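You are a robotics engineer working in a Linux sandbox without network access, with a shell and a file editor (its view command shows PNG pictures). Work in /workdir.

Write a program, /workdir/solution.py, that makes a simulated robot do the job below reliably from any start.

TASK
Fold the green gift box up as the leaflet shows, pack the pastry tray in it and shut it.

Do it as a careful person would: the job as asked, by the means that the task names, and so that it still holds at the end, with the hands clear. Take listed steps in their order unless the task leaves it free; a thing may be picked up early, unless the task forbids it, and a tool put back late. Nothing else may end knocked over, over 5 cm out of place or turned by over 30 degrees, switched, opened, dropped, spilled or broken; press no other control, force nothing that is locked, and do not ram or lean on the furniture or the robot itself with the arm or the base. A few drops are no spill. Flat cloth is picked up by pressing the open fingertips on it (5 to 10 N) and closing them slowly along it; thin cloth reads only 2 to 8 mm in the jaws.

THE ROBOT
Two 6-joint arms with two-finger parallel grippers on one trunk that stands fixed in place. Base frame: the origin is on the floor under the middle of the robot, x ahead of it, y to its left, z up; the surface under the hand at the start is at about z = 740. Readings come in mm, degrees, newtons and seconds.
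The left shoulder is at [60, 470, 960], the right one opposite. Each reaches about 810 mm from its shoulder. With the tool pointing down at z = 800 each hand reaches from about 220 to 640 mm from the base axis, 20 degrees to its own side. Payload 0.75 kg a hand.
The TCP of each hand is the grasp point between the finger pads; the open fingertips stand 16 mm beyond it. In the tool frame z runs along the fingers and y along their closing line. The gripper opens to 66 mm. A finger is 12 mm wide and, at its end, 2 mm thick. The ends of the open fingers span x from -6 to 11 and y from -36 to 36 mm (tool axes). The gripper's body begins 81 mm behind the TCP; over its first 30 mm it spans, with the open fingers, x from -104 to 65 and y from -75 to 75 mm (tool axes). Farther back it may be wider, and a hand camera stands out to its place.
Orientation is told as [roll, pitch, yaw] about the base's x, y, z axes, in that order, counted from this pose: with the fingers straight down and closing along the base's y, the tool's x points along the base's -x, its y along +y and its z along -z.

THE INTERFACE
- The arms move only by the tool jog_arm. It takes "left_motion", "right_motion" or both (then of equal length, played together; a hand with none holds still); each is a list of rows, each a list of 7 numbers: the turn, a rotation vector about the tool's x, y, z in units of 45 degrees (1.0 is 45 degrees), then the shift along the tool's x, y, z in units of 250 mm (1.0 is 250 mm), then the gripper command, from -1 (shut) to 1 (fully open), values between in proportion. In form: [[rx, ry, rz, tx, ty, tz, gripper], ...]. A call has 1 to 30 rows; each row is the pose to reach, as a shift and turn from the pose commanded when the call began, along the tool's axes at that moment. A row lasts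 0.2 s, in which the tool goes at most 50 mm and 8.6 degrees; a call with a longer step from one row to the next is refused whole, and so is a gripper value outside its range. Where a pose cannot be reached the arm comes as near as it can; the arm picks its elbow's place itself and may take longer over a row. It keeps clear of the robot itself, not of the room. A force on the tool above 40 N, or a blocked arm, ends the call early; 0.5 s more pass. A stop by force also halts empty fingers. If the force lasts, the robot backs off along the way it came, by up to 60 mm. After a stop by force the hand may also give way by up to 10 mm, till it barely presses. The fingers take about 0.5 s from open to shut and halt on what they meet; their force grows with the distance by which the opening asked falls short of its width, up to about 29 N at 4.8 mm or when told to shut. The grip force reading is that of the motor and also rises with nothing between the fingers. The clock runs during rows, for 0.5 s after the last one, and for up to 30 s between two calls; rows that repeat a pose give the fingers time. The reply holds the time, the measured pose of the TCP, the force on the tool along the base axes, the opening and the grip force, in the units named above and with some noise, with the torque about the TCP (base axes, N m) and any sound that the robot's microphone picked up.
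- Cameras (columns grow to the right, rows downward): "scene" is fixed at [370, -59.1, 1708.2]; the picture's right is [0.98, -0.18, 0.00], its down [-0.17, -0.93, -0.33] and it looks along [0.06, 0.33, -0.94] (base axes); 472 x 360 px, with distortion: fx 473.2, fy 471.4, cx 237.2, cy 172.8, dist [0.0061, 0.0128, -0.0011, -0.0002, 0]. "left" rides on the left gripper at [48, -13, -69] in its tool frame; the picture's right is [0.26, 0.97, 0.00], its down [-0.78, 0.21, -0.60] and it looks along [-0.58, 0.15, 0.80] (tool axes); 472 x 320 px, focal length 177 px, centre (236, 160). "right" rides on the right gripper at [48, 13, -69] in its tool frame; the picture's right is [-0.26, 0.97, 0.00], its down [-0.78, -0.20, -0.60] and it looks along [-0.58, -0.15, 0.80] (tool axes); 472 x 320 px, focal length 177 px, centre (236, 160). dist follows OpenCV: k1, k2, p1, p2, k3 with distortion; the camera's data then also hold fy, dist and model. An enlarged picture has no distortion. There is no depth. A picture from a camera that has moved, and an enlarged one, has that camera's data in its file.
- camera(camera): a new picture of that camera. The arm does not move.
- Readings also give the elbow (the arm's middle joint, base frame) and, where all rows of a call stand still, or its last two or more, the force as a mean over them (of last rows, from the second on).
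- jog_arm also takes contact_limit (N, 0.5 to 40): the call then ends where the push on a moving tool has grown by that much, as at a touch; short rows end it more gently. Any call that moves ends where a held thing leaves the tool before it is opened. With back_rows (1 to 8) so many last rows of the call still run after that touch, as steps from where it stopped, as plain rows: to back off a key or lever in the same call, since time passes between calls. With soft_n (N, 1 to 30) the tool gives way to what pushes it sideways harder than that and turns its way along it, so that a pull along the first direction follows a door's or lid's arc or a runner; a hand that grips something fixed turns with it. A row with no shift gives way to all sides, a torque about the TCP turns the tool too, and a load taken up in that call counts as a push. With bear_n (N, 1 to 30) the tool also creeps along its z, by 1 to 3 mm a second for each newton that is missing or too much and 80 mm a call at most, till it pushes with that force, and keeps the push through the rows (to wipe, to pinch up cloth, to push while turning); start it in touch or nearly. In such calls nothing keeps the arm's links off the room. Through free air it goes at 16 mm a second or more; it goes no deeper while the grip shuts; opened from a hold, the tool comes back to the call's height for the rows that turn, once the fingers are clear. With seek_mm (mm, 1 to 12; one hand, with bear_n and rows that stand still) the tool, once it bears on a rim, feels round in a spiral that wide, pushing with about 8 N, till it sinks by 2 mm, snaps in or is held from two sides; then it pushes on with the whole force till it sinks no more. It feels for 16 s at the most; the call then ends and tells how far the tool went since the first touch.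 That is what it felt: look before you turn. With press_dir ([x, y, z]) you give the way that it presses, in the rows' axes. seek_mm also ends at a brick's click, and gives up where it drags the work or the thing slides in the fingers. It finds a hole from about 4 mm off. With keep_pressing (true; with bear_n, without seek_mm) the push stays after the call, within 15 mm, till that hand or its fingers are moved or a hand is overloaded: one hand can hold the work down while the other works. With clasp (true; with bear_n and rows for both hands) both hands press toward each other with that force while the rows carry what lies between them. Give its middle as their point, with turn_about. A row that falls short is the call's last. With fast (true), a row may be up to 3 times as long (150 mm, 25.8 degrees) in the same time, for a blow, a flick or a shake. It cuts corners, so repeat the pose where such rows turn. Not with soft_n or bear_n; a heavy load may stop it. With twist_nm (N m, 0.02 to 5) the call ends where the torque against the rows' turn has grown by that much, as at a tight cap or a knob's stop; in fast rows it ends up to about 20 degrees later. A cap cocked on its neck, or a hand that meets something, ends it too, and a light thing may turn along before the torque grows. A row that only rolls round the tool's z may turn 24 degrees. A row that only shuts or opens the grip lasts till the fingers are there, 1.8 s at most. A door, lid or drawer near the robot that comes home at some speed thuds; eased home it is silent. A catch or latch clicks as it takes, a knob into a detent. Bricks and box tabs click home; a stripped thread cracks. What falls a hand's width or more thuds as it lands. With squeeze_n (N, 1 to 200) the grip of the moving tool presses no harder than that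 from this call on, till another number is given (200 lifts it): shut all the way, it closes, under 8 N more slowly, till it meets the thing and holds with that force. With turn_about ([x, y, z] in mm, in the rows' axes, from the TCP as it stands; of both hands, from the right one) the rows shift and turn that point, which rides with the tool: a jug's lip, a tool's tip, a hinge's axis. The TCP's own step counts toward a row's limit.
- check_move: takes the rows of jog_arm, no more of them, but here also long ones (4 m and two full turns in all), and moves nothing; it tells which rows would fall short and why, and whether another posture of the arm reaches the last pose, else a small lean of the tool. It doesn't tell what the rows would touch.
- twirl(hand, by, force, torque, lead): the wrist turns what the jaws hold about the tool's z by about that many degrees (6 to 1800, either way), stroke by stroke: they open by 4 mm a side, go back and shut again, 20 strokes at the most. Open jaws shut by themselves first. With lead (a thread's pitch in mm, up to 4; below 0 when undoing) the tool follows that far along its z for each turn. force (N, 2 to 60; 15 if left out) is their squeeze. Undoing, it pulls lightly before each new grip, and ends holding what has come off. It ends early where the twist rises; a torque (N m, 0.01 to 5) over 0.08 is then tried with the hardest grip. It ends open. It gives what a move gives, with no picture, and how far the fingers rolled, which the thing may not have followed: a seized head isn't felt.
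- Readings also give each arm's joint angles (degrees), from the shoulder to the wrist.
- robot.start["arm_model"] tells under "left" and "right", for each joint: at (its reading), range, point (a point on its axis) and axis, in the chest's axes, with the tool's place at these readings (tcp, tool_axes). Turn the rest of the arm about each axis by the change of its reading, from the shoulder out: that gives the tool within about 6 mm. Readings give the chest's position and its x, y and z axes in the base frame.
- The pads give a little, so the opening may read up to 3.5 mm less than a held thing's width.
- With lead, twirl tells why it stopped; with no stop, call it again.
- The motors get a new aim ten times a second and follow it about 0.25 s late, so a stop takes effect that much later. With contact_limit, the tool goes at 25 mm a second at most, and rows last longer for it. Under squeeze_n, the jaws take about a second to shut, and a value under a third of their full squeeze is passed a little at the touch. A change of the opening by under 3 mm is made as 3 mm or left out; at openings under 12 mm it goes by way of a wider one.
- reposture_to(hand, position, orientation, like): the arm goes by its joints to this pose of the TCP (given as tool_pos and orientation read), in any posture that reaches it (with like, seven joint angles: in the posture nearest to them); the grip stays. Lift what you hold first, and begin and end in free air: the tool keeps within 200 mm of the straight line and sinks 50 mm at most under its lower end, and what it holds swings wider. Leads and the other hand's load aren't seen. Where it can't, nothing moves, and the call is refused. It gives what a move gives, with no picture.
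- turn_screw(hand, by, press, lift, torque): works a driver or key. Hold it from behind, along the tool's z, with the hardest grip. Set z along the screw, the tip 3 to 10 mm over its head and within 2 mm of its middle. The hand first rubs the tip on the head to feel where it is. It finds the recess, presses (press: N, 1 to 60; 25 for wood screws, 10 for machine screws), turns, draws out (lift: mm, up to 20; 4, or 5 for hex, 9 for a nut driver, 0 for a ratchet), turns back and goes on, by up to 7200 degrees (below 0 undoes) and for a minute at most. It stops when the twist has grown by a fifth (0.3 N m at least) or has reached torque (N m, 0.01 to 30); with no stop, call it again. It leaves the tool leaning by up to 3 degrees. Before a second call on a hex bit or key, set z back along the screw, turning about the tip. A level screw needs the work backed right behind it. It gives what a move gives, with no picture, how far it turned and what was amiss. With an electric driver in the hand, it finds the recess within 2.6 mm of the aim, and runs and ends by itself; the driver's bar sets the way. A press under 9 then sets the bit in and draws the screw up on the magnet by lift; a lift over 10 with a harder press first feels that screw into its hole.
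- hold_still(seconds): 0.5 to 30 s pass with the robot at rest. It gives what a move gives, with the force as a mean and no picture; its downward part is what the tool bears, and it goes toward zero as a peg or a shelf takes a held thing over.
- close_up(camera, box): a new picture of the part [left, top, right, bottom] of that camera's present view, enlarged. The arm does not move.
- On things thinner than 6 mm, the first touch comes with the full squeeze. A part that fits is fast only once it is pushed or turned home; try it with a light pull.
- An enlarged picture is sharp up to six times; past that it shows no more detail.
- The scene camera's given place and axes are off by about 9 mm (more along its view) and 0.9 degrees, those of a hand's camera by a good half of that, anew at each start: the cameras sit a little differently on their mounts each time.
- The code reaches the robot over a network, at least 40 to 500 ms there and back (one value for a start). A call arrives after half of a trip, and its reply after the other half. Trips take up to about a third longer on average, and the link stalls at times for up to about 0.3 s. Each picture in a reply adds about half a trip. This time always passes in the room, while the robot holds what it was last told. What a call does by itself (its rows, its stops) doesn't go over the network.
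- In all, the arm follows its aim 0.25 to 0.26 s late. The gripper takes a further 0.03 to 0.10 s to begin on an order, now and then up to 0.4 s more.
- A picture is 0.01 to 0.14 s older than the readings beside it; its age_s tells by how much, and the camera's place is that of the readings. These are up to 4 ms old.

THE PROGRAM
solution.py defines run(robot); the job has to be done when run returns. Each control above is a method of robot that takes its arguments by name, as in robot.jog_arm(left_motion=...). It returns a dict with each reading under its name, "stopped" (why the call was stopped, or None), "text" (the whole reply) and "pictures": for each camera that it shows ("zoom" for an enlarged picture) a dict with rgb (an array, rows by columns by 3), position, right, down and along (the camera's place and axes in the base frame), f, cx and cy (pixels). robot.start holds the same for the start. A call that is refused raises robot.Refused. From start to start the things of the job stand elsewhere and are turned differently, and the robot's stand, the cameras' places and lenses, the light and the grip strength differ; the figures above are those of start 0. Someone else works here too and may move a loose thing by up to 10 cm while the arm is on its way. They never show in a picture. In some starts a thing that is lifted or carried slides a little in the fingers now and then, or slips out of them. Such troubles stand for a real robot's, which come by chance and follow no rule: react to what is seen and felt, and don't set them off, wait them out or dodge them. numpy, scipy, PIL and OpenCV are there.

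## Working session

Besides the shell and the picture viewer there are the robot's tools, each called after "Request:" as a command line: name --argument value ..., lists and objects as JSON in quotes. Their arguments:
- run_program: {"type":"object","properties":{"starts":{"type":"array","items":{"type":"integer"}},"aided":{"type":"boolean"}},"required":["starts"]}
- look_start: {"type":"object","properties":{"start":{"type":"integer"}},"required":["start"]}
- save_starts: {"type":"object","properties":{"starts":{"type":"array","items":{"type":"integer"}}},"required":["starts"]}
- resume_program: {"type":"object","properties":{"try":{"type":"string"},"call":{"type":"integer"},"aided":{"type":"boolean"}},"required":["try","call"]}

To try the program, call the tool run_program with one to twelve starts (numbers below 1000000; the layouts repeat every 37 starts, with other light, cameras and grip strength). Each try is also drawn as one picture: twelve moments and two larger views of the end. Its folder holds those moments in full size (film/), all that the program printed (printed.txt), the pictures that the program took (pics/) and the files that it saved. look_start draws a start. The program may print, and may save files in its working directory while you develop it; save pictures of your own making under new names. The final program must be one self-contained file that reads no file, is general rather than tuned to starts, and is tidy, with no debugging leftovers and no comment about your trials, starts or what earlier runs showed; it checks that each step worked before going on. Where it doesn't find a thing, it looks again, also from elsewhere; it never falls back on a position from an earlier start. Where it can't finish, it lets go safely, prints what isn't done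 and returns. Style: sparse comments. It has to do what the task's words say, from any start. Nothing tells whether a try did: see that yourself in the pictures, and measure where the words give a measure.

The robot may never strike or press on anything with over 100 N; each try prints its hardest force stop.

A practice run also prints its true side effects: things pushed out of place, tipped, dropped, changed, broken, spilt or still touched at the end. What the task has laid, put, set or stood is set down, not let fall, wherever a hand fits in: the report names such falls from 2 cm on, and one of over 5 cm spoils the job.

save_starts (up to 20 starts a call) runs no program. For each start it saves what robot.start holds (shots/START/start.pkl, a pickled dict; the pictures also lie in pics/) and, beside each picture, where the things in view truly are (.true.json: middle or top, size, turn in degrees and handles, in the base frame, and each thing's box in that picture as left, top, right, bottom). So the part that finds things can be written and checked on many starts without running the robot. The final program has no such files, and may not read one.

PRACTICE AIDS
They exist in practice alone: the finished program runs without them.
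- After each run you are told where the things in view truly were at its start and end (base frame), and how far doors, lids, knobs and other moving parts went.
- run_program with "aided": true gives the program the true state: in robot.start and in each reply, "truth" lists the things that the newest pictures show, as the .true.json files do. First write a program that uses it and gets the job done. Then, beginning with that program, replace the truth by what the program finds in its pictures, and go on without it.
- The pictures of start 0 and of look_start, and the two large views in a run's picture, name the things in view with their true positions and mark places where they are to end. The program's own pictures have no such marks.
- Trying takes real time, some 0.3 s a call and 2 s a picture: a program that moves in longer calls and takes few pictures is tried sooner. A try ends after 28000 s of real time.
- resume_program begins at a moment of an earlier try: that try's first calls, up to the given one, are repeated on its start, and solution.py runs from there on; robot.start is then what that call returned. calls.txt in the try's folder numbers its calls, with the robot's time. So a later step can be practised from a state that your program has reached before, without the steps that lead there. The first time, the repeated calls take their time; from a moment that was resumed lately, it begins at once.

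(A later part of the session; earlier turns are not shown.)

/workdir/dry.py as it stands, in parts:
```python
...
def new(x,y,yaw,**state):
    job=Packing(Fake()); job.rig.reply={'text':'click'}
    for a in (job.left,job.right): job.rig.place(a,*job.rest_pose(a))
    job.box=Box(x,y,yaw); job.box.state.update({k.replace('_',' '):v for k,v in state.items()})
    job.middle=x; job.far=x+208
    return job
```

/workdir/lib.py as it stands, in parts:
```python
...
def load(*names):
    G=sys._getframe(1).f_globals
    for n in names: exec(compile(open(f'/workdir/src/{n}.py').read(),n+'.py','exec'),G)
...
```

```bash
cd /workdir && cat src/job.py src/model.py src/tray.py
```

```text
FREE = np.zeros(3)
X, Y = np.eye(3)[:2]
NEAREST = 272
REST, REST_ASIDE = (330, 430), (130, 690)
TRAY_STAND = np.array([480.0, -330.0, 90.0])


def point(x, y, height):
    return np.array([x, y, TABLE + height])


def overhang(R, way=UP):
    """How far the corners of the shut fingertips stand out from their middle along a direction."""
    return 5.1 * abs(R[:, 0] @ way) + 2 * abs(R[:, 1] @ way)


class Table:
    """Finding the box, keeping track of it and moving it about."""

    def __init__(self, robot):
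        self.robot, self.rig = robot, Rig(robot)
        self.left, self.right = self.rig.left, self.rig.right
        self.eyes = Eyes(self.rig)
        self.box, self.tray, self.loose, self.clicked, self.retries = Box(350, 100, 0), None, [], [], 0

    def rest_pose(self, arm):
        """Where the arm hides nothing of the work from the scene camera."""
        x, y = REST_ASIDE if self.eyes.nominal.p[1] * arm.side > 300 else REST
        return point(x, y * arm.side, 230), DOWN

    def withdraw(self, *arms, height=130):
        self.rig.travel({arm: (*self.rest_pose(arm), OPEN) for arm in arms}, height)
        for arm in arms:
            if arm.adrift:
                self.rig.place(arm, *self.rest_pose(arm))

    def let_go(self):
        """Open the hands, draw them back along the fingers and take them to their rests."""
        self.rig.carrying = False
        for arm in self.right, self.left:
            with suppress(Failed, self.robot.Refused):
                tip, R = arm.pose()
                self.rig.move({arm: [(tip, R, OPEN if arm.width > 1.5 else None, FREE)]}, rest=2, squeeze_n=200)
                if tip[2] < TABLE + 200:
                    self.rig.move({arm: [(tip + 80 * unit(UP - 3 * R[:, 2]),)]}, speed=70)
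        for arm in self.right, self.left:
            try:
                self.withdraw(arm, height=200)
            except (Failed, self.robot.Refused):
                self.rig.place(arm, *self.rest_pose(arm))

    def face_box(self, x, y, height, roll):
        """Point both open hands at the box from this place of the wrists."""
        goals = {}
        for arm, share, lift in product((self.left, self.right), (1, 0.75, 0.5, 0), (0, 50)):
            wrist = point(x, y * arm.side, height + lift)
            back = unit(wrist - self.box.at(30, 0, 0) - 90 * arm.side * Y)
            tip, R = wrist - 216 * back, hand_axes(back, turn(UP, -share * roll * arm.side) @ Y)
            if arm not in goals and all(arm.posture(np.r_[tip[:2], z], R) is not None for z in (tip[2], max(tip[2], TABLE + 100))):
                goals[arm] = tip, R, OPEN
        if goals:
            self.rig.travel(goals, rest=2)

    def locate(self):
        """Find the box anew with the scene camera."""
        turns = np.arange(-180, 180, 5) if self.box.state['lid'] < 30 else np.arange(-60, 60, 5)
        place = find_box(self.eyes.scene(), self.box, self.box.state['yaw'] + turns)
        if place is None:
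            raise Failed('the box is not in sight')
        self.box.put([*place[:2], (place[2] + 90) % 360 - 90])
        self.box.fit([self.eyes.scene(self.box.corners())], drift=20)
        say(self, 'located')

    def look(self, arms, names=(), spread=8, scans=(), views=()):
        """Refit the box's place and these angles to new pictures."""
        views = [*views, *map(self.eyes.hand, arms), self.eyes.scene(self.box.corners())]
        keep_views(self, views, names, spread, scans)
        if scans:
            self.box.fit(views)
        for _ in range(2 if scans else 1):
            for group in scans:
                self.box.scan(views, group)
            count = self.box.fit(views, names, spread)
        if agreement(views, self.box.frames()) < 0.75:
            if ['back', 'lid'] in self.loose:
                self.box.scan(views, ['lid'])
            count = self.box.fit(views, sum(self.loose, []), 4)
        say(self, 'look %d %.2f' % (count, agreement(views, self.box.frames())))
        if count < 50 or agreement(views, self.box.frames()) < 0.55:
            raise Failed('the box is not as it was expected')

    def inspect(self):
        """Find the box and the angles of the creases that have been worked on, from above and from both sides."""
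        self.locate()
        if self.loose:
            self.face_box(360, 430, 340, 90)
            views = [self.eyes.hand(self.left), self.eyes.hand(self.right)]
            self.withdraw(self.left, self.right)
            self.look([], sum(self.loose, []), 5, self.loose, views)

    def loosen(self, *groups):
        self.loose += [names for names in groups if names not in self.loose]

    def approach(self, goals, height):
        """Bring the hands over their goals, see that the box is still there, and go down."""
        self.rig.travel({arm: (np.r_[tip[:2], max(tip[2], TABLE + height)], R, grip) for arm, (tip, R, grip) in goals.items()}, height, 1)
        before = self.box.at(0, 0, 0)
        self.look(goals)
        self.rig.move({arm: [(goal[0] + self.box.at(0, 0, 0) - before,)] for arm, goal in goals.items()})

    def survey(self, stations):
        """Calibrate on the flat blank, looking at it from these stations."""
        for station in stations:
            self.face_box(*station)
            self.eyes.survey(self.box, [self.left, self.right])
            say(self, 'survey')
            out('     n', len(self.eyes.sightings), len(self.eyes.fingers), 'misfit', np.abs(self.eyes.misfit).max())

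    def look_round(self):
        for arm in self.left, self.right:
            self.rig.place(arm, point(REST[0], REST[1] * arm.side, 230), DOWN)
        self.withdraw(self.left, self.right)
        self.locate()
        self.survey([(400, 250, 340, 0), (270, 290, 270, 75)])
        xs = self.box.corners()[:, 0]
        self.middle = np.clip((xs.min() + xs.max()) / 2 - 30, 345, 372)
        self.far = max(xs.max() - 4, self.middle + 208)

    def near(self, goal, gap, angle):
        off = self.box.place() - goal
        return np.hypot(*off[:2]) < gap and abs(off[2]) < angle

    def pressing(self, arm, spots, path):
        """Goals that press and drag the first of these spots which the arm can reach all along the blank's path."""
        for spot, lean in product(spots, (10, 17, 24, 31, 38)):
            tips = np.array([point(x, y, CARD) + turn(UP, yaw) @ [*spot, 0] for x, y, yaw in path])
            R = hand_axes(leaning((80 + lean) * arm.side, lean), Y)
            places = [*(tip + height * UP for tip in tips[[0, -1]] for height in (60, 30)), *tips]
            if tips[:, 0].min() > NEAREST and all(arm.posture(place, R) is not None for place in places):
                return [(tip + overhang(R) * UP, R, 0, 4 * way / (np.linalg.norm(way) + 2) - 9 * UP)
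                        for tip, way in zip(tips, np.gradient(tips, axis=0))]
        return None

    def slide(self, goal, spots):
        """Press a fingertip of each given hand on the blank and slide it, clear of the far limit."""
        start = self.box.place()
        corners = (self.box.corners() - self.box.at(0, 0, 0)) @ self.box.axes()
        depth = lambda yaw: (corners @ turn(UP, yaw)[0]).max()
        path = np.linspace(start, goal, 6 + int(abs(goal[2] - start[2]) / 5))
        path[1:, 0] = [min(x, self.far - depth(yaw)) for x, _, yaw in path[1:]]
        paths = {arm: self.pressing(arm, choices, path) for arm, choices in spots.items()}
        if None in paths.values():
            return False
        self.approach({arm: (path[0][0] + 15 * UP, path[0][1], 0) for arm, path in paths.items()}, 60)
        self.rig.move({arm: [path[0][:2], path[0]] for arm, path in paths.items()}, speed=40)
        self.rig.move({arm: [(*path[1], 1.2), *path[2:]] for arm, path in paths.items()}, speed=70, rest=1)
        say(self, 'slid', *paths)
        self.rig.move({arm: [(None, None, None, FREE), (path[-1][0] + 50 * UP,)] for arm, path in paths.items()})
        self.withdraw(*paths)
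        return True

    def slide_blank(self, goal):
        x, y, yaw = self.box.place()
        pair = {self.left: [(150, 100), (170, 40), (78, 108), (0, 120), (100, 0)],
                self.right: [(0, -170), (0, -120), (-78, -108), (-75, 0), (78, -108)]}
        strokes = np.clip(goal[2] + 3 - yaw, [-125, -70, -35], [125, 70, 35])
        if abs(y) > 70 or not any(self.slide([*goal[:2], yaw + stroke], pair) for stroke in strokes):
            self.slide([*goal[:2], yaw], {self.left if y > -40 else self.right: [(u, 0) for u in (30, 80, 140, -70)]})

    def slide_box(self, goal):
        """Take the box by its front wall and slide it as far toward the goal as a hand reaches."""
        places, options = np.linspace(self.box.place(), goal, 10), []
        wall = 53 + 36 * np.cos(np.radians(self.box.state['front']))
        for lean, (arm, across), sign in product((0, 0.35, 0.7), ((self.right, 45), (self.left, -45)), (1, -1)):
            path = []
            for x, y, yaw in places:
                u, v, _ = turn(UP, yaw).T
                tip, R = point(x, y, 36) - wall * u + across * v, hand_axes(UP + lean * np.sign(across) * v, sign * u)
                postures = [arm.posture(tip + height * UP, R) for height in (0, 65)]
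                if any(q is None or abs(q[5]) > 2.6 for q in postures):
                    break
                path.append((tip, R))
            options.append((arm, path))
        arm, path = max(options, key=lambda option: len(option[1]))
        if len(path) < 3:
            raise Failed('the box is out of reach')
        self.approach({arm: (path[0][0] + 35 * UP, path[0][1], 48)}, 100)
        self.rig.move({arm: [path[0], (None, None, 0)]}, speed=80, rest=2)
        self.rig.move({arm: path[1:]}, speed=80, spin=30, rest=1)
        say(self, 'turned', arm)
        self.rig.move({arm: [(None, None, 32), (None, None, None, None, 0.3), (path[-1][0] + 60 * UP,)]})
        self.box.put(places[len(path) - 1])
        self.withdraw(arm)

    def bring_box(self, goal):
        for attempt in range(10):
            slack = 0.6 if self.retries and not attempt else 1 if attempt < 4 else 1.4
            if self.near(goal, 20 * slack, 7 * slack):
                return
            self.withdraw(self.left, self.right, height=200)
            (self.slide_box if self.box.state['front'] > 60 else self.slide_blank)(goal)
            self.locate()
        raise Failed('the box could not be brought between the hands')

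    def lay_out(self):
        """Slide the blank between the arms, its front to the right one, and calibrate there."""
        self.locate()
        self.bring_box([self.middle, 0, 90])
        self.survey([(330, 200, 300, 90), (420, 230, 270, 10), (290, 260, 230, 120)])


class Carrying(Table):
    """Finding the tray and carrying it with the right hand."""

    grip_height = 15

    def let_go(self):
        """Set a held tray down first: where it is if that is low, else on its stand."""
        arm = self.right
        if self.rig.carrying and arm.width > 45:
            with suppress(Failed, self.robot.Refused):
                here = tip = point(*arm.pose()[0][:2], self.grip_height)
                if arm.pose()[0][2] > here[2] + 30:
                    tip = point(*TRAY_STAND[:2], self.grip_height)
                    self.rig.move({arm: [(here + 70 * UP,), (tip + 70 * UP,), (tip + 18 * UP,)]})
                self.put_tray(tip, 63)
        super().let_go()

    def tray_grip(self, place):
        """The most upright tool axes with which the hand can take the tray there, clear of the robot's body."""
        arm, tip = self.right, point(*place[:2], 9)
        toward = np.degrees(np.arctan2(*(arm.shoulder - tip)[1::-1]))
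        for lean in range(0, 41, 4):
            options = []
            for sign in 1, -1:
                R = hand_axes(leaning(toward, lean) + np.interp(tip[0], [210, 295], [0.45, 0]) * X, sign * turn(UP, place[2]) @ Y)
                postures = [arm.posture(tip + 20 * R[:, 0] * (h > 0) + h * UP, R) for h in (0, 110)]
                if all(q is not None for q in postures):
                    options.append((abs(postures[0][5]) + 9 * (tip[0] + 104 * -R[0, 0] < 200), R))
            if options:
                return min(options, key=lambda option: option[0])[1]
        raise Failed('the tray is out of reach')

    def search_tray(self):
        bounds = [180, -520], [700, 250]
        self.tray = find_tray(self.eyes.scene(), *bounds)
        for x, y in (400, -330), (480, -200), (330, -200):
            if self.tray is None:
                self.rig.travel({self.right: (point(x, y, 200), DOWN, OPEN)}, 200, 2)
                self.tray = find_tray(self.eyes.hand(self.right), *bounds)
        if self.tray is None:
            raise Failed('the tray is not in sight')

    def see_tray(self):
        """Bring the open hand over the tray and find it with that hand's camera."""
        arm = self.right
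        for _ in range(5):
            R = self.tray_grip(self.tray)
            self.rig.travel({arm: (point(*self.tray[:2], 119) + 20 * R[:, 0], R, OPEN)}, rest=2)
            place = find_tray(self.eyes.hand(arm), self.tray[:2] - 110, self.tray[:2] + 110)
            if place is None:
                self.withdraw(arm)
                self.search_tray()
                continue
            before, self.tray = self.tray, place
            if same_tray(before, place, 20):
                return
        raise Failed('the tray could not be seen closely')

    def pick_tray(self):
        """Take the tray lightly by its long sides and lift it a little."""
        arm = self.right
        self.see_tray()
        R = self.tray_grip(self.tray)
        tip = point(*self.tray[:2], max(15, 8 + 27 * abs(R[2, 1])))
        self.rig.move({arm: [(tip - 55 * R[:, 2], R), (tip - 26 * R[:, 2],)]}, rest=1)
        place = find_tray(self.eyes.hand(arm), tip[:2] - 20, tip[:2] + 20)
        if place is None or not same_tray(self.tray, place, 7):
            raise Failed('the tray is no longer under the hand')
        self.rig.move({arm: [(tip,)]}, speed=60, rest=1)
        say(self, 'at tray', arm)
        if arm.pose()[0][2] > tip[2] + 7:
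            raise Failed('the fingers did not get round the tray')
        arm.grip = 0
        self.rig.move({arm: [(tip,)]}, rest=5, squeeze_n=6)
        say(self, 'gripped', arm)
        if not 47 < arm.width < 60:
            raise Failed('the tray is not between the fingers')
        self.grip_height, self.rig.carrying = arm.pose()[0][2] - TABLE, True
        self.rig.move({arm: [(tip + 18 * UP,)]}, speed=50)

    def put_tray(self, tip, opening):
        arm = self.right
        self.rig.move({arm: [(tip - 2 * UP,)]}, speed=40, rest=2)
        say(self, 'set down', arm)
        self.rig.carrying = False
        self.rig.move({arm: [(None, None, opening)]}, rest=2, squeeze_n=200)
        self.rig.move({arm: [(tip + 70 * UP,)]}, speed=80)

    def clear_tray(self):
        """Stand the tray beside the room that the folding needs."""
        arm = self.right
        self.withdraw(self.left, arm)
        self.search_tray()
        if self.tray[0] > 450 and self.tray[1] < -310:
            return
        self.pick_tray()
        tip = point(*TRAY_STAND[:2], self.grip_height)
        spin = (TRAY_STAND[2] - self.tray[2] + 90) % 180 - 90
        tracks = []
        for angle in spin, spin - np.copysign(180, spin):
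            goals = [(arm.aim()[0] * (1 - k) + k * (tip + 18 * UP), turn(UP, k * angle) @ arm.aim()[1]) for k in (0.5, 1)]
            tracks.append(arm.track(goals, 120, 35))
        self.rig.play({arm: max(tracks, key=arm.leeway)})
        self.put_tray(tip, OPEN)
        self.tray = TRAY_STAND.copy()
        self.withdraw(arm)
CARD = 2.6
SIDES = {'left': 1, 'right': -1}
PLACE = ['x', 'y', 'yaw']


def mirrored(half):
    return half + [(u, -v) for u, v in half[::-1]]


def make_panels():
    """name: (parent, point on the crease, crease axis, outline), flat; u points to the lid, v to the left."""
    notch = [(-106.4, 11.6), (-101.2, 9.7), (-97.2, 5.9), (-95.7, 1)]
    tuck = [(206.2, 72.2), (232, 72.2), (240.7, 70.7), (247.7, 66.3), (253.2, 58.5), (254.9, 49)]
    ear = [(55, 85), (55, 128), (59, 132), (88.5, 132), (102.7, 107), (104, 85)]
    wing = [(109.8, 77), (110.7, 85), (113.3, 90.7), (119.7, 99.4), (129.6, 108.5), (141.6, 117),
            (151.7, 122.5), (183, 122.5), (199.5, 77)]
    panels = {
        'base': (None, (0, 0), (0, 1), mirrored([(-51.5, 88.2), (51.5, 88.2)])),
        'front': ('base', (-51.5, 0), (0, 1), mirrored([(-51.5, 85), (-106.4, 85)] + notch)),
        'back': ('base', (51.5, 0), (0, -1), mirrored([(51.5, 85), (106.5, 85)])),
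        'lid': ('back', (106.5, 0), (0, -1), mirrored([(106.5, 77.4), (206.2, 77.4)])),
        'tuck': ('lid', (206.2, 0), (0, -1), mirrored(tuck))}
    for side, s in SIDES.items():
        strip = lambda u0, v0, u1, v1: [(-u0, v0), (-u1, v1), (u1, v1), (u0, v0)]
        for name, parent, at, outline in [
                ('front ear', 'front', 85, [(-u, v) for u, v in ear]), ('back ear', 'back', 85, ear),
                ('wing', 'lid', 77, wing), ('outer', 'base', 88.2, strip(52.9, 88.2, 52.7, 143.3)),
                ('top', side + ' outer', 143.3, strip(48.8, 143.3, 48.4, 150.1)),
                ('inner', side + ' top', 150.1, strip(48.4, 150.1, 45.4, 202.8))]:
            panels[f'{side} {name}'] = (parent, (0, s * at), (s, 0), [(u, s * v) for u, v in outline])
    return {name: (parent, np.array([*at, 0.0]), np.array([*axis, 0.0]), np.array([[*p, 0.0] for p in outline]))
            for name, (parent, at, axis, outline) in panels.items()}


PANELS = make_panels()
RANGES = {'front': (0, 110), 'back': (0, 110), 'lid': (-60, 90), 'tuck': (0, 110),
          'ear': (-40, 110), 'wing': (0, 110), 'outer': (0, 70), 'top': (0, 70)}


class Box:
    """The box's place on the table and its crease angles in degrees."""

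    def __init__(self, x, y, yaw):
        self.state = {'x': x, 'y': y, 'yaw': yaw}
        self.state.update({name: 0.0 for name in PANELS if name != 'base' and not name.endswith('inner')})

    def frames(self, state=None):
        s = state or self.state
        frames = {'base': (turn(UP, s['yaw']), np.array([s['x'], s['y'], TABLE + CARD / 2]))}
        for name, (parent, at, axis, _) in PANELS.items():
            if parent:
                R, t = frames[parent]
                c, n = np.cos(a := np.radians(s[name.replace('inner', 'top')])), np.sin(a)
                step = c * np.eye(3) + n * np.cross(np.eye(3), axis) + (1 - c) * np.outer(axis, axis)
                frames[name] = R @ step, t + R @ (at - step @ at)
        return frames

    def place(self):
        return np.array([self.state[name] for name in PLACE], float)

    def put(self, place):
        self.state.update(zip(PLACE, place))

    def corners(self):
        return np.vstack([PANELS[name][3] @ R.T + t for name, (R, t) in self.frames().items()])

    def axes(self):
        return turn(UP, self.state['yaw'])

    def at(self, u, v, height):
        """A point in the frame of the box, this high over the table."""
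        return np.array([self.state['x'], self.state['y'], TABLE]) + self.axes() @ [u, v, height]

    def standing(self, side):
        return self.state[side + ' outer'] == 90

    def fixed(self, name):
        """Whether a side wall that has been rolled over holds this crease."""
        if name in ('front', 'back'):
            return any(map(self.standing, SIDES))
        return name.endswith(('outer', 'top', 'ear')) and self.standing(name.split()[0])

    def fit(self, views, creases=(), spread=8, drift=8):
        """Fit the place and these creases to the edges in the views, and tell how many points match."""
        creases = [name for name in dict.fromkeys(creases) if not self.fixed(name)]
        names, spread = PLACE + creases, [drift, drift, drift / 3] + [spread] * len(creases)
        scene = lambda x: (self.frames({**self.state, **dict(zip(names, x))}), [(view.p, view.R) for view in views])
        x, count, _ = fit_edges(views, scene, [self.state[name] for name in names], spread, [16, 10, 6, 4, 3])
        self.state.update(zip(names, x))
        return count

    def scan(self, views, names):
        """Try these creases at all angles, and take those that cover the seen card clearly better."""
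        names = [name for name in names if name.endswith(('outer', 'top')) or not self.fixed(name)]
        cover = lambda state: sum(view.card[silhouette(view, self.frames(state)) > 0].sum() for view in views)
        grids = [range(low, high + 1, 10) for low, high in (RANGES[name.split()[-1]] for name in names)]
        options = [{**self.state, **dict(zip(names, angles))} for angles in (*product(*grids), [90] * len(names))]
        covers = [cover(option) for option in options]
        if max(covers) > cover(self.state) + 150 + min(0.1 * np.ptp(covers), 400):
            self.state = options[np.argmax(covers)]
PITCH = 23.2


def tray_pattern(yaw, cell):
    """The tray from above: five pale crescents on a dark ground, with some table round it."""
    steps = np.arange(-round(76 / cell), round(76 / cell) + 1) * cell
    a, b, _ = (np.dstack([*np.meshgrid(steps, steps, indexing='ij'), 0 * np.outer(steps, steps)]) @ turn(UP, yaw)).transpose(2, 0, 1)
    soft = lambda depth: np.clip(0.5 + depth / max(cell, 2.5), 0, 1)
    dark = soft(64 - np.abs(a)) * soft(26.5 - np.abs(b))
    for middle in PITCH * np.arange(-2, 3):
        dark -= soft(7.5 - 0.007 * b ** 2 - np.abs(a - middle - 8.5 + 0.017 * b ** 2)) * soft(23.5 - np.abs(b))
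    mask = ((np.abs(a) < 72) & (np.abs(b) < 35)).astype(np.float32)
    return (mask * (cv2.GaussianBlur(dark, (0, 0), 10 / cell) - dark)).astype(np.float32), mask


def match_tray(view, low, high, yaws, cell, height):
    x, y = np.meshgrid(*(np.arange(a - 78, b + 78, cell) for a, b in zip(low, high)), indexing='ij')
    pixels = view.project(np.dstack([x, y, np.full_like(x, height)]))
    blur = 0.35 * cell * view.f[0] / np.linalg.norm(view.p - [x.mean(), y.mean(), height])
    shade = np.log(view.sample(cv2.GaussianBlur(view.light, (0, 0), blur), pixels) + 15).astype(np.float32)
    known = view.holds(pixels, 0) & (view.sample(view.green, pixels) < 0.1)
    known &= shade > np.log(0.22 * np.percentile(view.light, 85) + 15)
    known = cv2.erode(known.astype(np.float32), np.ones((3, 3)))
    smooth = lambda image: cv2.GaussianBlur(image, (0, 0), 10 / cell)
    shade = (shade - smooth(shade * known) / (smooth(known) + 1e-4)) * known
    best = 0, None
    for yaw in yaws:
        pattern, mask = tray_pattern(yaw, cell)
        total = lambda image, shape: cv2.matchTemplate(image, shape, cv2.TM_CCORR)
        n, s, p = total(known, mask) + 1e-3, total(shade, mask), total(known, pattern)
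        score = (total(shade, pattern) - s * p / n) / np.sqrt(
            (np.abs(total(shade ** 2, mask) - s * s / n) + 0.002 * n) * (np.abs(total(known, pattern ** 2) - p * p / n) + 1))
        score *= np.sqrt(np.clip(n / mask.sum(), 0, 1))
        i, j = np.unravel_index(score.argmax(), score.shape)
        if score[i, j] > best[0]:
            best = score[i, j], np.array([x[i + len(mask) // 2, 0], y[0, j + len(mask) // 2], yaw])
    return best


def find_tray(view, low, high, height=TABLE + 14):
    """Middle and heading of the tray within these x and y bounds, or None."""
    score, place = match_tray(view, low, high, range(0, 360, 10), 3.0, height)
    if score < 0.3:
        return None
    score, place = match_tray(view, place[:2] - 5, place[:2] + 5, place[2] + np.arange(-8, 8.1, 1), 1.0, height)
    out('   tray', place, score)
    return place if score > 0.45 else None


def same_tray(place, other, gap):
    """Whether two finds agree; with an end in shadow they may differ by one pastry along the tray."""
    along, across = (other - place)[:2] @ turn(UP, place[2])[:2, :2]
    return abs(along) < PITCH + 6 and abs(across) < gap and abs(np.sin(np.radians(other[2] - place[2]))) < 0.2
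```

View /workdir/runs/056_start420/pics/005_scene.png

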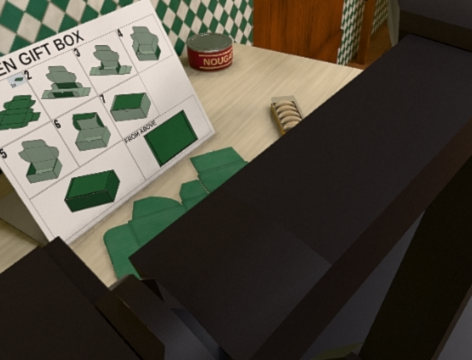

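```bash
cd /workdir && cat runs/056_start420/pics/005_scene.json; echo; cat runs/056_start420/calls.txt | head -12; python3 - <<'E'
import json,glob,pickle
import numpy as np
rows=[]
for f in sorted(glob.glob('runs/*/pics/000_scene.json')):
    j=json.load(open(f)); rows.append((f.split('/')[1].split('start')[1],tuple(np.round(j['position'])),tuple(np.round(j['along'],2)),round(j.get('f',j.get('fx',0)))))
for f in sorted(glob.glob('shots/*/start.pkl'),key=lambda s:int(s.split('/')[1])):
    p=pickle.load(open(f,'rb'))['pictures']['scene']; rows.append((f.split('/')[1],tuple(np.round(p['position'])),tuple(np.round(p['along'],2)),round(p['f'])))
seen=set()
for r in sorted(rows,key=lambda r:r[1][1]):
    if r[0] in seen: continue
    seen.add(r[0]); print(r[0],int(r[0])%37,[int(v) for v in r[1]],[float(v) for v in r[2]],r[3])
E
```

```text
{"position": [36.8, 655.6, 1330.1], "right": [-0.8736, -0.4866, 0.0], "down": [-0.3027, 0.5435, -0.7829], "along": [0.381, -0.6839, -0.6222], "f": 501.6, "cx": 237.2, "cy": 172.8, "fy": 499.7, "dist": [0.0061, 0.0128, -0.0011, -0.0002, 0], "model": "radial", "age_s": 0.093}
1 1.6 s reposture_to
2 3.4 s reposture_to
3 5.9 s jog_arm
4 6.0 s camera
5 7.4 s jog_arm
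6 8.6 s jog_arm
7 9.4 s jog_arm
8 10.2 s jog_arm
9 10.3 s camera
10 11.8 s jog_arm
11 13.0 s jog_arm
12 13.8 s jog_arm
35 35 [307, -703, 1417] [0.13, 0.75, -0.65] 483
113 2 [3, -596, 1694] [0.37, 0.46, -0.81] 401
12 12 [194, -348, 1912] [0.18, 0.34, -0.92] 502
17 17 [166, -274, 1731] [0.22, 0.28, -0.93] 350
25 25 [155, -246, 2041] [0.15, 0.23, -0.96] 475
21 21 [85, -244, 2023] [0.23, 0.15, -0.96] 502
498 17 [200, -232, 1749] [0.18, 0.24, -0.95] 338
382 12 [254, -199, 1684] [0.2, 0.32, -0.93] 441
4 4 [119, -161, 1912] [0.37, 0.11, -0.92] 395
228 6 [112, -160, 1693] [0.26, 0.18, -0.95] 319
14 14 [-18, -156, 1681] [0.35, 0.06, -0.93] 372
344 11 [174, -148, 1710] [0.21, 0.35, -0.91] 410
73 36 [90, -135, 1683] [0.27, 0.23, -0.94] 426
65 28 [43, -112, 1842] [0.37, -0.04, -0.93] 352
15 15 [160, -107, 1739] [0.21, 0.17, -0.96] 336
22 22 [157, -103, 1937] [0.29, 0.14, -0.95] 484
189 4 [214, -89, 1940] [0.19, 0.32, -0.93] 502
459 15 [-52, -85, 2042] [0.36, 0.08, -0.93] 502
18 18 [-62, -78, 2193] [0.32, 0.03, -0.95] 492
6 6 [66, -65, 1687] [0.35, 0.04, -0.94] 376
29 29 [306, -64, 1724] [0.11, 0.25, -0.96] 404
0 0 [370, -59, 1708] [0.06, 0.33, -0.94] 473
24 24 [144, -39, 1828] [0.14, -0.03, -0.99] 358
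151 3 [-77, -32, 2063] [0.34, 0.02, -0.94] 502
20 20 [140, -23, 1691] [0.19, 0.1, -0.98] 328
26 26 [82, -18, 1683] [0.32, -0.01, -0.95] 412
3 3 [122, -4, 1758] [0.22, 0.0, -0.98] 422
31 31 [109, -3, 1745] [0.23, 0.08, -0.97] 447
5 5 [198, 4, 1731] [0.19, -0.03, -0.98] 375
13 13 [150, 5, 1712] [0.2, 0.01, -0.98] 502
536 18 [232, 7, 1717] [0.12, 0.23, -0.97] 409
42 5 [186, 17, 1728] [0.19, 0.0, -0.98] 361
27 27 [312, 17, 1695] [0.13, 0.05, -0.99] 390
10 10 [130, 26, 1675] [0.22, 0.04, -0.98] 404
266 7 [176, 27, 1685] [0.19, 0.12, -0.97] 414
28 28 [186, 30, 1701] [0.35, 0.1, -0.93] 465
36 36 [136, 40, 1710] [0.17, -0.04, -0.99] 381
16 16 [187, 43, 1739] [0.16, 0.1, -0.98] 332
7 7 [251, 44, 1704] [0.11, 0.14, -0.98] 328
1 1 [40, 77, 2036] [0.34, 0.01, -0.94] 502
46 9 [104, 83, 1893] [0.19, 0.08, -0.98] 440
8 8 [101, 99, 1671] [0.29, 0.07, -0.96] 415
32 32 [70, 109, 1726] [0.27, 0.03, -0.96] 432
34 34 [192, 121, 1687] [0.29, 0.07, -0.95] 404
23 23 [181, 127, 1646] [0.25, -0.09, -0.96] 444
69 32 [80, 134, 1730] [0.26, 0.0, -0.97] 436
2 2 [192, 135, 1716] [0.25, -0.0, -0.97] 478
75 1 [238, 152, 1728] [0.22, -0.07, -0.97] 438
9 9 [128, 329, 1744] [0.25, -0.17, -0.95] 388
304 8 [152, 350, 1650] [0.23, -0.23, -0.95] 428
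11 11 [196, 418, 1711] [0.21, -0.3, -0.93] 444
33 33 [195, 431, 1665] [0.18, -0.34, -0.92] 432
420 13 [37, 656, 1330] [0.38, -0.68, -0.62] 502
71 34 [420, 732, 1544] [0.0, -0.66, -0.75] 330
30 30 [206, 746, 1442] [0.29, -0.63, -0.72] 502
19 19 [193, 764, 1412] [0.29, -0.64, -0.71] 502
```

```bash
cd /workdir && cat src/arm.py src/kin.py
```

```text
TABLE = 740.0
UP = np.array([0.0, 0.0, 1.0])
TIP = np.array([3.3, 0.0, 16.4])
OPEN = 66.0
PLAY = np.radians([0.22, 0.58, 0.52, 0.2, 0.15, 0.35])
STIFFNESS = np.array([70, 260, 230, 78, 37, 10.0])
REACH = 592
BODY = np.array([[x, y * k, z] for k in (1, -1) for x, y, z in [(35, 75, -97), (-35, 75, -97), (62, 20, -85), (-107, 25, -116)]])


class Failed(Exception):
    pass


def hand_axes(back, across):
    """Tool axes from the direction toward the wrist and the rough direction of the tool's y."""
    z = -unit(back)
    y = unit(across - np.dot(across, z) * z)
    return np.array([np.cross(y, z), y, z]).T


def leaning(azimuth, degrees):
    a, b = np.radians([azimuth, degrees])
    return np.array([np.cos(a) * np.sin(b), np.sin(a) * np.sin(b), np.cos(b)])


class Arm:
    """One arm in calibrated coordinates, with feed-forward for its sag and joint friction."""

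    def __init__(self, name, start):
        self.name, self.side = name, SIDES[name]
        self.chain = Chain(start['arm_model'][name], np.array(start['chest position']))
        self.shoulder = self.chain.points[1]
        self.errors = np.zeros(15)
        self.grip = min(start[name + '_gripper_width'], OPEN)
        self.read(start)
        self.resync()

    def read(self, reply):
        self.told = np.array(reply[self.name + '_tool_pos'], float), from_rpy(reply[self.name + '_orientation'])
        self.q = self.chain.solve(*self.told, np.radians(reply[self.name + '_joint angles'])[JOINTS])
        self.width = reply[self.name + '_gripper_width']
        self.force = np.array(reply[self.name + '_wrist_force'], float)

    def resync(self):
        self.want, self.way, self.push = self.q.copy(), np.zeros(6), np.zeros(3)
        self.cmd = self.chain.pose(self.q + 0.8 * self.sag(self.q))
        self.adrift = True

    def pose(self, q=None, errors=None):
        """True fingertip centre and tool axes at the joint readings q."""
        errors = self.errors if errors is None else errors
        p, R = self.chain.pose((self.q if q is None else q) + np.radians(errors[:6]))
        return p + R @ TIP + errors[6:9], R

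    def mount(self, errors=None):
        errors = self.errors if errors is None else errors
        return MOUNT[self.name][0] + errors[9:12], rot(np.radians(errors[12:])) @ MOUNT[self.name][1]

    def eye(self, q=None, errors=None):
        (tip, R), (p, axes) = self.pose(q, errors), self.mount(errors)
        return tip + R @ (p - TIP), R @ axes

    def aim(self):
        return self.pose(self.want)

    def solve(self, tip, R, near):
        bias = np.radians(self.errors[:6])
        return self.chain.solve(tip - R @ TIP - self.errors[6:9], R, near + bias) - bias

    def posture(self, tip, R, slack=0):
        """Joint angles for a pose with the elbow up and the wrist bent down, or None."""
        arm = tip - 216 * R[:, 2] - self.shoulder
        if not 215 < np.linalg.norm(arm) < REACH + 4 * slack:
            return None
        q = np.array([self.chain.axes[0, 2] * np.arctan2(arm[1], arm[0]), 0, 1.7, 0, 0, 0])
        for _ in range(12):
            _, _, points, axes = self.chain.links(q)
            J = np.cross(axes[1:3], points[4] - points[1:3]).T
            q[1:3] += np.clip(np.linalg.lstsq(J, self.shoulder + arm - points[4], rcond=None)[0], -0.4, 0.4)
        _, tool, _, axes = self.chain.links(q)
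        frame = np.array([np.cross(axes[4], axes[3]), axes[4], axes[3]]).T
        q[3:] = Rotation.from_matrix(frame.T @ R @ tool.T @ frame).as_euler('ZYZ') * [1, 1, np.sign(axes[5] @ axes[3])]
        q = self.solve(tip, R, q)
        fits = (q > self.chain.range[:, 0] + 0.08).all() and (q < self.chain.range[:, 1] - 0.08).all()
        return q if fits and q[4] > 0.25 - 0.1 * slack and np.linalg.norm(self.pose(q)[0] - tip) < 0.5 else None

    def sag(self, q):
        tcp, tool, points, axes = self.chain.links(q)
        lever = lambda j, x: np.cross(axes[j], x - points[j])[2] / 1000
        hand = tcp - 100 * tool[:, 2]
        return np.radians([0, 1.0 * lever(1, hand) + 3.2 * lever(1, points[2]), 2.4 * lever(2, hand),
                           2.0 * lever(3, hand), 2.0 * lever(4, hand), 0])

    def command(self, q):
        self.way = np.clip(self.way + (q - self.want) / np.radians(0.15), -1, 1)
        self.want = q
        tcp, tool, points, axes = self.chain.links(q)
        strain = np.cross(axes, tcp + tool @ TIP - points) @ self.push / 1000 / STIFFNESS
        return self.chain.pose(q + self.sag(q) + self.way * PLAY + strain)

    def rows(self, track, shares):
        """Rows for jog_arm at these shares of a track."""
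        (p0, R0), rows = self.cmd, []
        for share in shares:
            row = np.array([np.interp(share * track[-1, 0], track[:, 0], column) for column in track.T])
            self.grip, self.push = row[7], row[8:]
            (p, R), (p1, R1) = self.cmd, self.command(row[1:7])
            shift, spun = p1 - p, rotvec(R.T @ R1)
            k = 1 / max(1, np.linalg.norm(shift) / 49.5, np.degrees(np.linalg.norm(spun)) / 8.5)
            self.cmd = p, R = p + k * shift, R @ rot(k * spun)
            rows.append(np.r_[rotvec(R0.T @ R) / (np.pi / 4), R0.T @ (p - p0) / 250,
                              np.clip(2 * self.grip / OPEN - 1, -1, 1)].tolist())
        return rows

    def track(self, goals, speed, spin, row=None):
        """Rows of time, joint angles, opening and push, straight through goals of (tip, axes, opening, push, time)."""
        rows = [np.r_[0, self.want, self.grip, self.push] if row is None else row]
        tip, R = self.pose(rows[0][1:7])
        for goal in goals:
            old = tip, R, rows[-1][7], rows[-1][8:], 1e-3
            tip1, R1, grip, push, least = (a if b is None else b for a, b in zip(old, (*goal, None, None, None, None)))
            shift, spun, extras = np.subtract(tip1, tip), rotvec(R.T @ R1), rows[-1][7:]
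            change = np.r_[grip, push] - extras
            time = max(np.linalg.norm(shift) / speed, np.degrees(np.linalg.norm(spun)) / spin,
                       abs(change[0]) / 100, np.linalg.norm(change[1:]) / 15, least)
            count = int(np.ceil(time / 0.1))
            for k in np.arange(1, count + 1) / count:
                q = self.solve(tip + k * shift, R @ rot(k * spun), rows[-1][1:7])
                rows.append(np.r_[rows[-1][0] + time / count, q, extras + k * change])
            tip, R = np.array(tip1, float), R1
        return np.array(rows)

    def leeway(self, track):
        """How far a track keeps from the ends of the wrist's joints and from a straight wrist."""
        q = track[:, 4:7]
        return min((q - self.chain.range[3:, 0]).min(), (self.chain.range[3:, 1] - q).min(), 3 * (q[:, 1].min() - 0.15))

    def swing(self, tip, R, grip, height):
        """Like track: up to a clear height, over by the joints, and down to the pose."""
        start, above = self.aim()[0], np.r_[tip[:2], max(tip[2], height)]
        goal = self.posture(above, R, 1)
        if goal is None:
            raise Failed(f'the {self.name} hand cannot reach {np.round(tip)}')
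        rows = list(self.track([(np.r_[start[:2], max(start[2], height)], None, None, np.zeros(3))], 150, 40))
        first, last = rows[-1][1:], np.r_[goal, self.grip if grip is None else grip, 0, 0, 0]
        floor = min(max(start[2], height), above[2])
        for k in np.linspace(0, 1, 25)[1:]:
            row = first + k * (last - first)
            (p, A), (p0, A0) = self.pose(row[:6]), self.pose(rows[-1][1:7])
            if p[2] < floor:
                p = np.r_[p[:2], floor]
                row[:6] = self.solve(p, A, row[:6])
            time = max(np.linalg.norm(p - p0) / 210, np.degrees(np.linalg.norm(rotvec(A0.T @ A))) / 39,
                       np.degrees(np.abs(row[:6] - rows[-1][1:7]).max()) / 70, 1e-3)
            rows.append(np.r_[rows[-1][0] + time, row])
        return np.vstack([rows, self.track([(tip,)], 130, 40, rows[-1])[1:]])


class Rig:
    """Both arms and the calls that move them."""

    def __init__(self, robot):
        self.robot = robot
        self.arms = {name: Arm(name, robot.start) for name in SIDES}
        self.left, self.right = self.arms.values()
        self.reply, self.carrying, self.clicks = robot.start, False, 0

    def take(self, reply):
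        self.reply = reply
        self.clicks += len(re.findall(r'heard:.*click', reply['text']))
        for arm in self.arms.values():
            arm.read(reply)
        TRACE(self)
        return reply

    def place(self, arm, tip, R):
        q = arm.posture(tip, R)
        p, axes = arm.chain.pose(q + arm.sag(q))
        like = np.degrees(np.insert(q, 2, 0)).tolist()
        self.take(self.robot.reposture_to(hand=arm.name, position=p.tolist(), orientation=to_rpy(axes).tolist(), like=like))
        arm.cmd, arm.want, arm.way, arm.push = (p, axes), q, np.zeros(6), np.zeros(3)
        arm.adrift = False

    def move(self, paths, speed=120, spin=38, rest=0, **options):
        self.play({arm: arm.track(goals, speed, spin) for arm, goals in paths.items()}, rest, **options)

    def travel(self, goals, height=100, rest=0):
        self.play({arm: arm.swing(*(*goal, None)[:3], TABLE + height) for arm, goal in goals.items()}, rest)

    def play(self, tracks, rest=0, **options):
        """Send the tracks, stretched to end together. Card that only comes off a finger does not end them."""
        count = max(1, int(np.ceil(max(track[-1, 0] for track in tracks.values()) / 0.2)))
        shares = np.minimum(np.arange(1, count + rest + 1) / count, 1)
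        while len(shares):
            done = int(np.ceil(len(shares) / np.ceil(len(shares) / 30)))
            motions = {arm.name + '_motion': arm.rows(track, shares[:done]) for arm, track in tracks.items()}
            reply = self.take(self.robot.jog_arm(**motions, **options))
            trouble = reply['stopped'] or ('a pose was out of reach' if 'out of reach' in reply['text'] else None)
            if trouble:
                for arm in self.arms.values() if reply['stopped'] else tracks:
                    arm.resync()
                row = re.search(r'row (\d+).*held thing left', trouble)
                if not row or self.carrying:
                    raise Failed(trouble)
                done = max(1, int(row[1]) - 1)
            shares = shares[done:]
import re
from contextlib import suppress
from functools import partial
from itertools import product

import cv2
import numpy as np
from scipy.spatial.transform import Rotation

DOWN = np.diag([-1.0, 1.0, -1.0])
JOINTS = [0, 1, 3, 4, 5, 6]


def rot(v):
    return Rotation.from_rotvec(v).as_matrix()


def rotvec(R):
    return Rotation.from_matrix(R).as_rotvec()


def turn(axis, degrees):
    return rot(np.radians(degrees) * unit(axis))


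def unit(v):
    v = np.asarray(v, float)
    return v / np.linalg.norm(v)


def from_rpy(angles):
    return Rotation.from_euler('xyz', angles, degrees=True).as_matrix() @ DOWN


def to_rpy(R):
    return Rotation.from_matrix(R @ DOWN).as_euler('xyz', degrees=True)


class Chain:
    """Forward and inverse kinematics of one arm, in the base frame."""

    def __init__(self, model, chest):
        self.at = np.radians(model['at'])[JOINTS]
        self.range = np.radians(model['range'])[JOINTS]
        self.points = np.array(model['point'])[JOINTS] + chest
        self.axes = np.array([unit(model['axis'][j]) for j in JOINTS])
        self.tcp = np.array(model['tcp']) + chest
        self.tool = Rotation.from_matrix(np.array(model['tool_axes']).T).as_matrix()
        self.skew = [np.cross(np.eye(3), a) for a in self.axes]

    def links(self, q):
        R, t, points, axes = np.eye(3), np.zeros(3), [], []
        for p, a, K, d in zip(self.points, self.axes, self.skew, q - self.at):
            points.append(R @ p + t)
            axes.append(R @ a)
            step = np.eye(3) + np.sin(d) * K + (1 - np.cos(d)) * K @ K
            t = t + R @ (p - step @ p)
            R = R @ step
        return R @ self.tcp + t, R @ self.tool, np.array(points), np.array(axes)

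    def pose(self, q):
        return self.links(q)[:2]

    def jacobian(self, q):
        p, _, points, axes = self.links(q)
        return np.vstack([np.cross(axes, p - points).T, axes.T])

    def solve(self, p, R, q, steps=40):
        q = np.array(q, float)
        scale = np.array([1, 1, 1, 200, 200, 200.0])
        for _ in range(steps):
            tcp, tool, points, axes = self.links(q)
            error = np.r_[p - tcp, rotvec(R @ tool.T)] * scale
            if np.abs(error).max() < 0.005:
                break
            J = np.vstack([np.cross(axes, tcp - points).T, axes.T]) * scale[:, None]
            step = np.linalg.solve(J.T @ J + 4 * np.eye(6), J.T @ error)
            q += step * min(1, 0.35 / np.abs(step).max())
        return q
```

```bash
cd /workdir && python3 - <<'E'
from PIL import Image
import glob
fs=['runs/056_start420/pics/000_scene.png','runs/056_start420/pics/005_scene.png']
for n in ('19','30','71','35','113'):
    r=sorted(glob.glob('runs/*_start%s'%n))[-1]
    p=sorted(glob.glob(r+'/pics/*_scene.png'))
    fs+= [p[0],p[1]]
W=Image.new('RGB',(472*4,360*3))
for i,f in enumerate(fs): W.paste(Image.open(f),(472*(i%4),360*(i//4)))
W.save('v/a.png'); print(fs)
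E
cat src/dbg.py; cat dry.py; cat src/fold9.py
```

```text
['runs/056_start420/pics/000_scene.png', 'runs/056_start420/pics/005_scene.png', 'runs/054_start19/pics/315_scene.png', 'runs/054_start19/pics/327_scene.png', 'runs/053_start30/pics/000_scene.png', 'runs/053_start30/pics/005_scene.png', 'runs/053_start71/pics/000_scene.png', 'runs/053_start71/pics/005_scene.png', 'runs/053_start35/pics/000_scene.png', 'runs/053_start35/pics/005_scene.png', 'runs/055_start113/pics/000_scene.png', 'runs/055_start113/pics/005_scene.png']
import pickle, time, copy, traceback, base64, zlib
np.set_printoptions(precision=1, suppress=True, linewidth=220)
LOG = []
JOB = []
SHORT = {'left wall top': 'Lt', 'right wall top': 'Rt', 'right inner wall': 'Ri', 'right outer wall': 'Ro', 'left inner wall': 'Li', 'left outer wall': 'Lo',
         'right front ear': 'RFe', 'right back ear': 'RBe', 'left front ear': 'LFe', 'left back ear': 'LBe', 'front wall': 'F', 'back wall': 'B', 'lid': 'lid',
         'tuck flap': 'tuck', 'left lid wing': 'Lw', 'right lid wing': 'Rw'}
def truth(reply):
    return {t['name'].replace('green gift box ', ''): t for t in reply.get('truth') or []}
def tstr(reply):
    T = truth(reply)
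    s = ''
    if 'green gift box' in T:
        b = T['green gift box']; s = 'box %d,%d,%d y%d t%d' % (*b['centre'], b['yaw'] + 90, b['tilt'])
    if 'pastry tray' in T:
        b = T['pastry tray']; s += ' tray %d,%d,%d y%d t%d' % (*b['centre'], b['yaw'], b['tilt'])
    return s + ' ' + ' '.join('%s=%.0f' % (v, T[k]['now']) for k, v in SHORT.items() if k in T and abs(T[k]['now']) > 0.5)
PLAIN = (np.ndarray, list, tuple, dict, float, int, str, type(None), np.floating)
def snapshot(job):
    keep = lambda o, skip=(): copy.deepcopy({k: v for k, v in vars(o).items() if isinstance(v, PLAIN) and k not in skip})
    return dict(arms={a.name: keep(a) for a in (job.left, job.right)}, job=keep(job), box=job.box and dict(job.box.state),
                eyes=keep(job.eyes, ('sightings', 'fingers', 'misfit', 'views')))
def TRACE(rig):
    r = rig.reply
    LOG.append(dict(r={k: v for k, v in r.items() if k != 'pictures'}, state=snapshot(JOB[0])))
    extra = [l for l in r['text'].split('\n') if 'joints allow' not in l and not l.startswith(('left_', 'right_', 'time', 'chest', 'stop', 'camera', 'picture'))]
    if extra or r['stopped']: out('   !!', (r['stopped'] or '')[:90], [e.replace('approached as far as the arm can', '')[:150] for e in extra])
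OUT = open('log.txt', 'w')
def out(*a):
    print(*a, file=OUT); OUT.flush()
def bstr(box):
    s = box.state
    short = lambda k: SHORT.get(k.replace('top', 'inner') + ' wall') or SHORT.get(k) or SHORT.get(k + ' flap') or SHORT.get(k.replace('wing', 'lid wing')) or k
    return 'est %.1f,%.1f y%.1f ' % (s['x'], s['y'], s['yaw']) + ' '.join('%s=%.0f' % (short(k), v) for k, v in s.items() if k not in ('x', 'y', 'z', 'yaw') and abs(v) > 0.5)
def say(job, label, *arms):
    rig = job.rig
    if LOG: LOG[-1]['state'] = snapshot(job)
    loc = lambda p: (p - job.box.at(0, 0, 0)) @ job.box.axes()
    out('%5.1f %s' % (rig.reply['time'], label), *['%s%s e%s F%s w%.0f' % (a.name[0], loc(a.pose()[0]), loc(a.pose()[0]) - loc(a.aim()[0]), (a.force @ job.box.axes()).round().astype(int), a.width) for a in arms],
        '|', tstr(rig.reply) if arms else tstr(rig.reply) + ' | ' + bstr(job.box))
def begin(robot):
    st = pickle.loads(zlib.decompress(base64.b64decode(STATE))) if 'STATE' in globals() else None
    if st:
        for k, v in {**st['start'], **st['r']}.items(): robot.start.setdefault(k, v)
        robot.start['arm_model'] = st['start']['arm_model']
        robot.start['pictures'] = {k: dict(st['scene'], rgb=np.zeros((360, 472, 3), np.uint8)) for k in ('scene', 'left', 'right')}
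    job = Packing(robot); JOB.append(job)
    if st:
        s = st['state']
        for a in (job.left, job.right): vars(a).update(s['arms'][a.name])
        vars(job).update(s['job']); vars(job.eyes).update(s['eyes'])
        job.box = Box(0, 0, 0); job.box.state.update({k: v for k, v in s['box'].items() if k in job.box.state})
    return job
VIEWS = []
def keep_views(job, views, names, spread, scans):
    VIEWS.append(dict(t=job.rig.reply['time'], names=names, spread=spread, scans=scans, loose=list(job.loose), state=dict(job.box.state), truth=truth(job.rig.reply),
                      views=[dict(rgb=v.rgb.astype(np.uint8), position=v.p, right=v.R[:, 0], down=v.R[:, 1], along=v.R[:, 2], f=v.f[0], fy=v.f[1], cx=v.c[0], cy=v.c[1]) for v in views]))
def chain(job, first=0, last=99):
    for k, (name, step) in enumerate(steps_of(job)):
        if first <= k <= last:
            out('## %d %s  t=%.0f' % (k, name, job.rig.reply['time']))
            if not persist(job, step):
                out('GAVE UP'); job.let_go(); return
    out('DONE')
def run(robot):
    job = begin(robot)
    try:
        script(job)
    except Exception:
        out(traceback.format_exc()[-900:])
    finally:
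        pickle.dump(VIEWS, open('views.pkl', 'wb'))
        scene = {k: v for k, v in robot.start['pictures']['scene'].items() if k != 'rgb'}
        pickle.dump(dict(start={k: v for k, v in robot.start.items() if k not in ('pictures', 'truth')}, scene=scene, log=LOG), open('log.pkl', 'wb'))
"""Offline dry run: posture quality and hand clearances along the planned tracks."""
import pickle, numpy as np, subprocess, sys
from scipy.spatial import ConvexHull
src=''.join(open(f'src/{n}.py').read()+'\n\n' for n in 'kin model see fing arm eyes tray job'.split())
import glob
src+=''.join(open(f).read()+'\n\n' for f in sorted(glob.glob('src/fold*.py')))
G={}
exec(compile(src,'prog','exec'),G)
globals().update({k:v for k,v in G.items() if not k.startswith('__')})
np.set_printoptions(precision=1,suppress=True,linewidth=200)
def boxpts(x,y,z): return np.array([[a,b,c] for a in x for b in y for c in z],float)
FING=np.vstack([boxpts((-2.5,8.5),(0,2),(16.4,)),boxpts((-30,34),(4,26),(-50,)),boxpts((-25,25),(7,27),(-81,))])
RIGID=[boxpts((-35,35),(-75,75),(-81,-105)),boxpts((-104,-45),(-25,25),(-100,-145)),boxpts((30,65),(-35,35),(-60,-110)),boxpts((-45,45),(-42,42),(-105,-220))]
def surf(P,n=7):
    H=ConvexHull(P); w=np.array([[i,j,n-i-j] for i in range(n+1) for j in range(n+1-i)])/n
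    return np.unique(np.vstack([w@P[s] for s in H.simplices]).round(2),axis=0), H.equations
FS=[surf(FING),surf(FING*[1,-1,1])]; RS=[surf(P) for P in RIGID]
def parts(tip,R,w):
    o=tip-R@TIP; out=[]
    for (P,E),s in zip(FS+RS,[1,-1,0,0,0,0]):
        t=o+R[:,1]*s*w/2; out.append((P@R.T+t,E,R,t))
    return out
NAMES=['f+','f-','rail','cam','side','wrist']
def dist(part,pts):
    _,E,R,t=part
    return (((pts-t)@R)@E[:,:3].T+E[:,3]).max(1).min()
def hands(a,b):
    return min((max(dist(p,q[0]),dist(q,p[0])),NAMES[i]+'/'+NAMES[j]) for i,p in enumerate(a) for j,q in enumerate(b))
import cv2
def panel_points(box,step=4):
    out={}
    for name,(R,t) in box.frames().items():
        o=PANELS[name][3]; lo,hi=o.min(0),o.max(0)
        g=np.array([[u,v,0] for u in np.arange(lo[0],hi[0],step) for v in np.arange(lo[1],hi[1],step) if cv2.pointPolygonTest(o[:,:2].astype(np.float32),(float(u),float(v)),False)>=0]+list(RIM[OWNER==list(PANELS).index(name)]))
        out[name]=g@R.T+t
    return out
def to_box(a,box,skip=()):
    P=panel_points(box); r=[]
    for n,p in P.items():
        if n in skip: continue
        d,k=min((dist(q,p)-1.3,NAMES[i]) for i,q in enumerate(a)); r.append((round(d),n,k))
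    return [x for x in sorted(r)[:4] if x[0]<15]
class Fake:
    class Refused(Exception): pass
    def __init__(s,n=3): s.start=pickle.load(open(f'shots/{n}/start.pkl','rb'))
    def hold_still(s,seconds): return None
SEG=[]
def play(self,tracks,rest=0,**o):
    n=max(2,int(max(t[-1,0] for t in tracks.values())/0.2)); self.clock+=n*0.2+0.2*rest+0.65
    for k in np.linspace(0,1,n):
        for arm,t in tracks.items():
            row=np.array([np.interp(k*t[-1,0],t[:,0],c) for c in t.T]); arm.q=arm.want=row[1:7]; arm.grip=arm.width=row[7]; arm.push=row[8:]
        ps={a:parts(*a.pose(),a.width) for a in self.arms.values()}
        d=hands(*ps.values())
        for arm in tracks:
            tip,R=arm.pose(); lim=np.degrees(np.minimum(arm.q-arm.chain.range[:,0],arm.chain.range[:,1]-arm.q))
            SEG.append((arm.name[0],np.degrees(arm.q[4]),np.linalg.norm(tip-216*R[:,2]-arm.shoulder),lim.min(),d,min(p[0][:,2].min() for p in ps[arm][2:])-TABLE,int(lim.argmin())))
def place(self,arm,tip,R): arm.q=arm.want=arm.posture(tip,R); arm.adrift=False
def say(job,label,*arms):
    s='%5.1f %s'%(job.rig.clock,label)
    for n in 'lr':
        S=[x for x in SEG if x[0]==n]
        if S: s+=' | %s q4 %.0f reach %.0f lim %.0f(j%d) low %.0f'%(n,min(x[1] for x in S),max(x[2] for x in S),*min((x[3],x[6]) for x in S),min(x[5] for x in S))
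    if SEG: s+=' | hands %.0f %s'%min(x[4] for x in SEG)
    SEG.clear(); print(s)
def click(self): self._c=getattr(self,'_c',0)+1; return self._c
Rig.clicks=property(click,lambda s,v:None)
Rig.play=play; Rig.place=place; Rig.take=lambda self,r:{'text':''}; Rig.clock=0
G['say']=say; G['out']=print; G['TRACE']=lambda r:None
Table.look=lambda *a,**k:None; Table.locate=lambda *a:None; Packing.tray_is_in=lambda *a:True
def new(x,y,yaw,**state):
    job=Packing(Fake()); job.rig.reply={'text':'click'}
    for a in (job.left,job.right): job.rig.place(a,*job.rest_pose(a))
    job.box=Box(x,y,yaw); job.box.state.update({k.replace('_',' '):v for k,v in state.items()})
    job.middle=x; job.far=x+208
    return job
def persist(job, step, tries=7):
    """Run a step till its checks pass; after a failure let go and look at everything anew."""
    for job.retries in range(tries):
        try:
            if job.retries:
                job.let_go()
                job.inspect()
            step()
            return True
        except (Failed, job.robot.Refused) as trouble:
            print('Trying again:', trouble)
            out('  ** FAILED', str(trouble)[:150])
    return False


def steps_of(job):
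    steps = [('find the box', job.look_round), ('clear the tray away', job.clear_tray), ('lay the blank out', job.lay_out),
             ('raise the front wall', job.raise_front), ('raise the back wall', job.raise_back)]
    steps += [(f'fold the {side} ears', partial(job.fold_ears, side)) for side in ('right', 'left')]
    steps += [(f'lock the {side} wall', partial(job.lock_side, side)) for side in SIDES]
    steps += [('check the side walls', job.check_sides), ('pack the tray', job.pack_tray)]
    steps += [(f'fold the {side} wing', partial(job.fold_wing, side)) for side in SIDES]
    return steps + [('fold the tuck', job.fold_tuck), ('shut the lid', job.shut_lid)]
```

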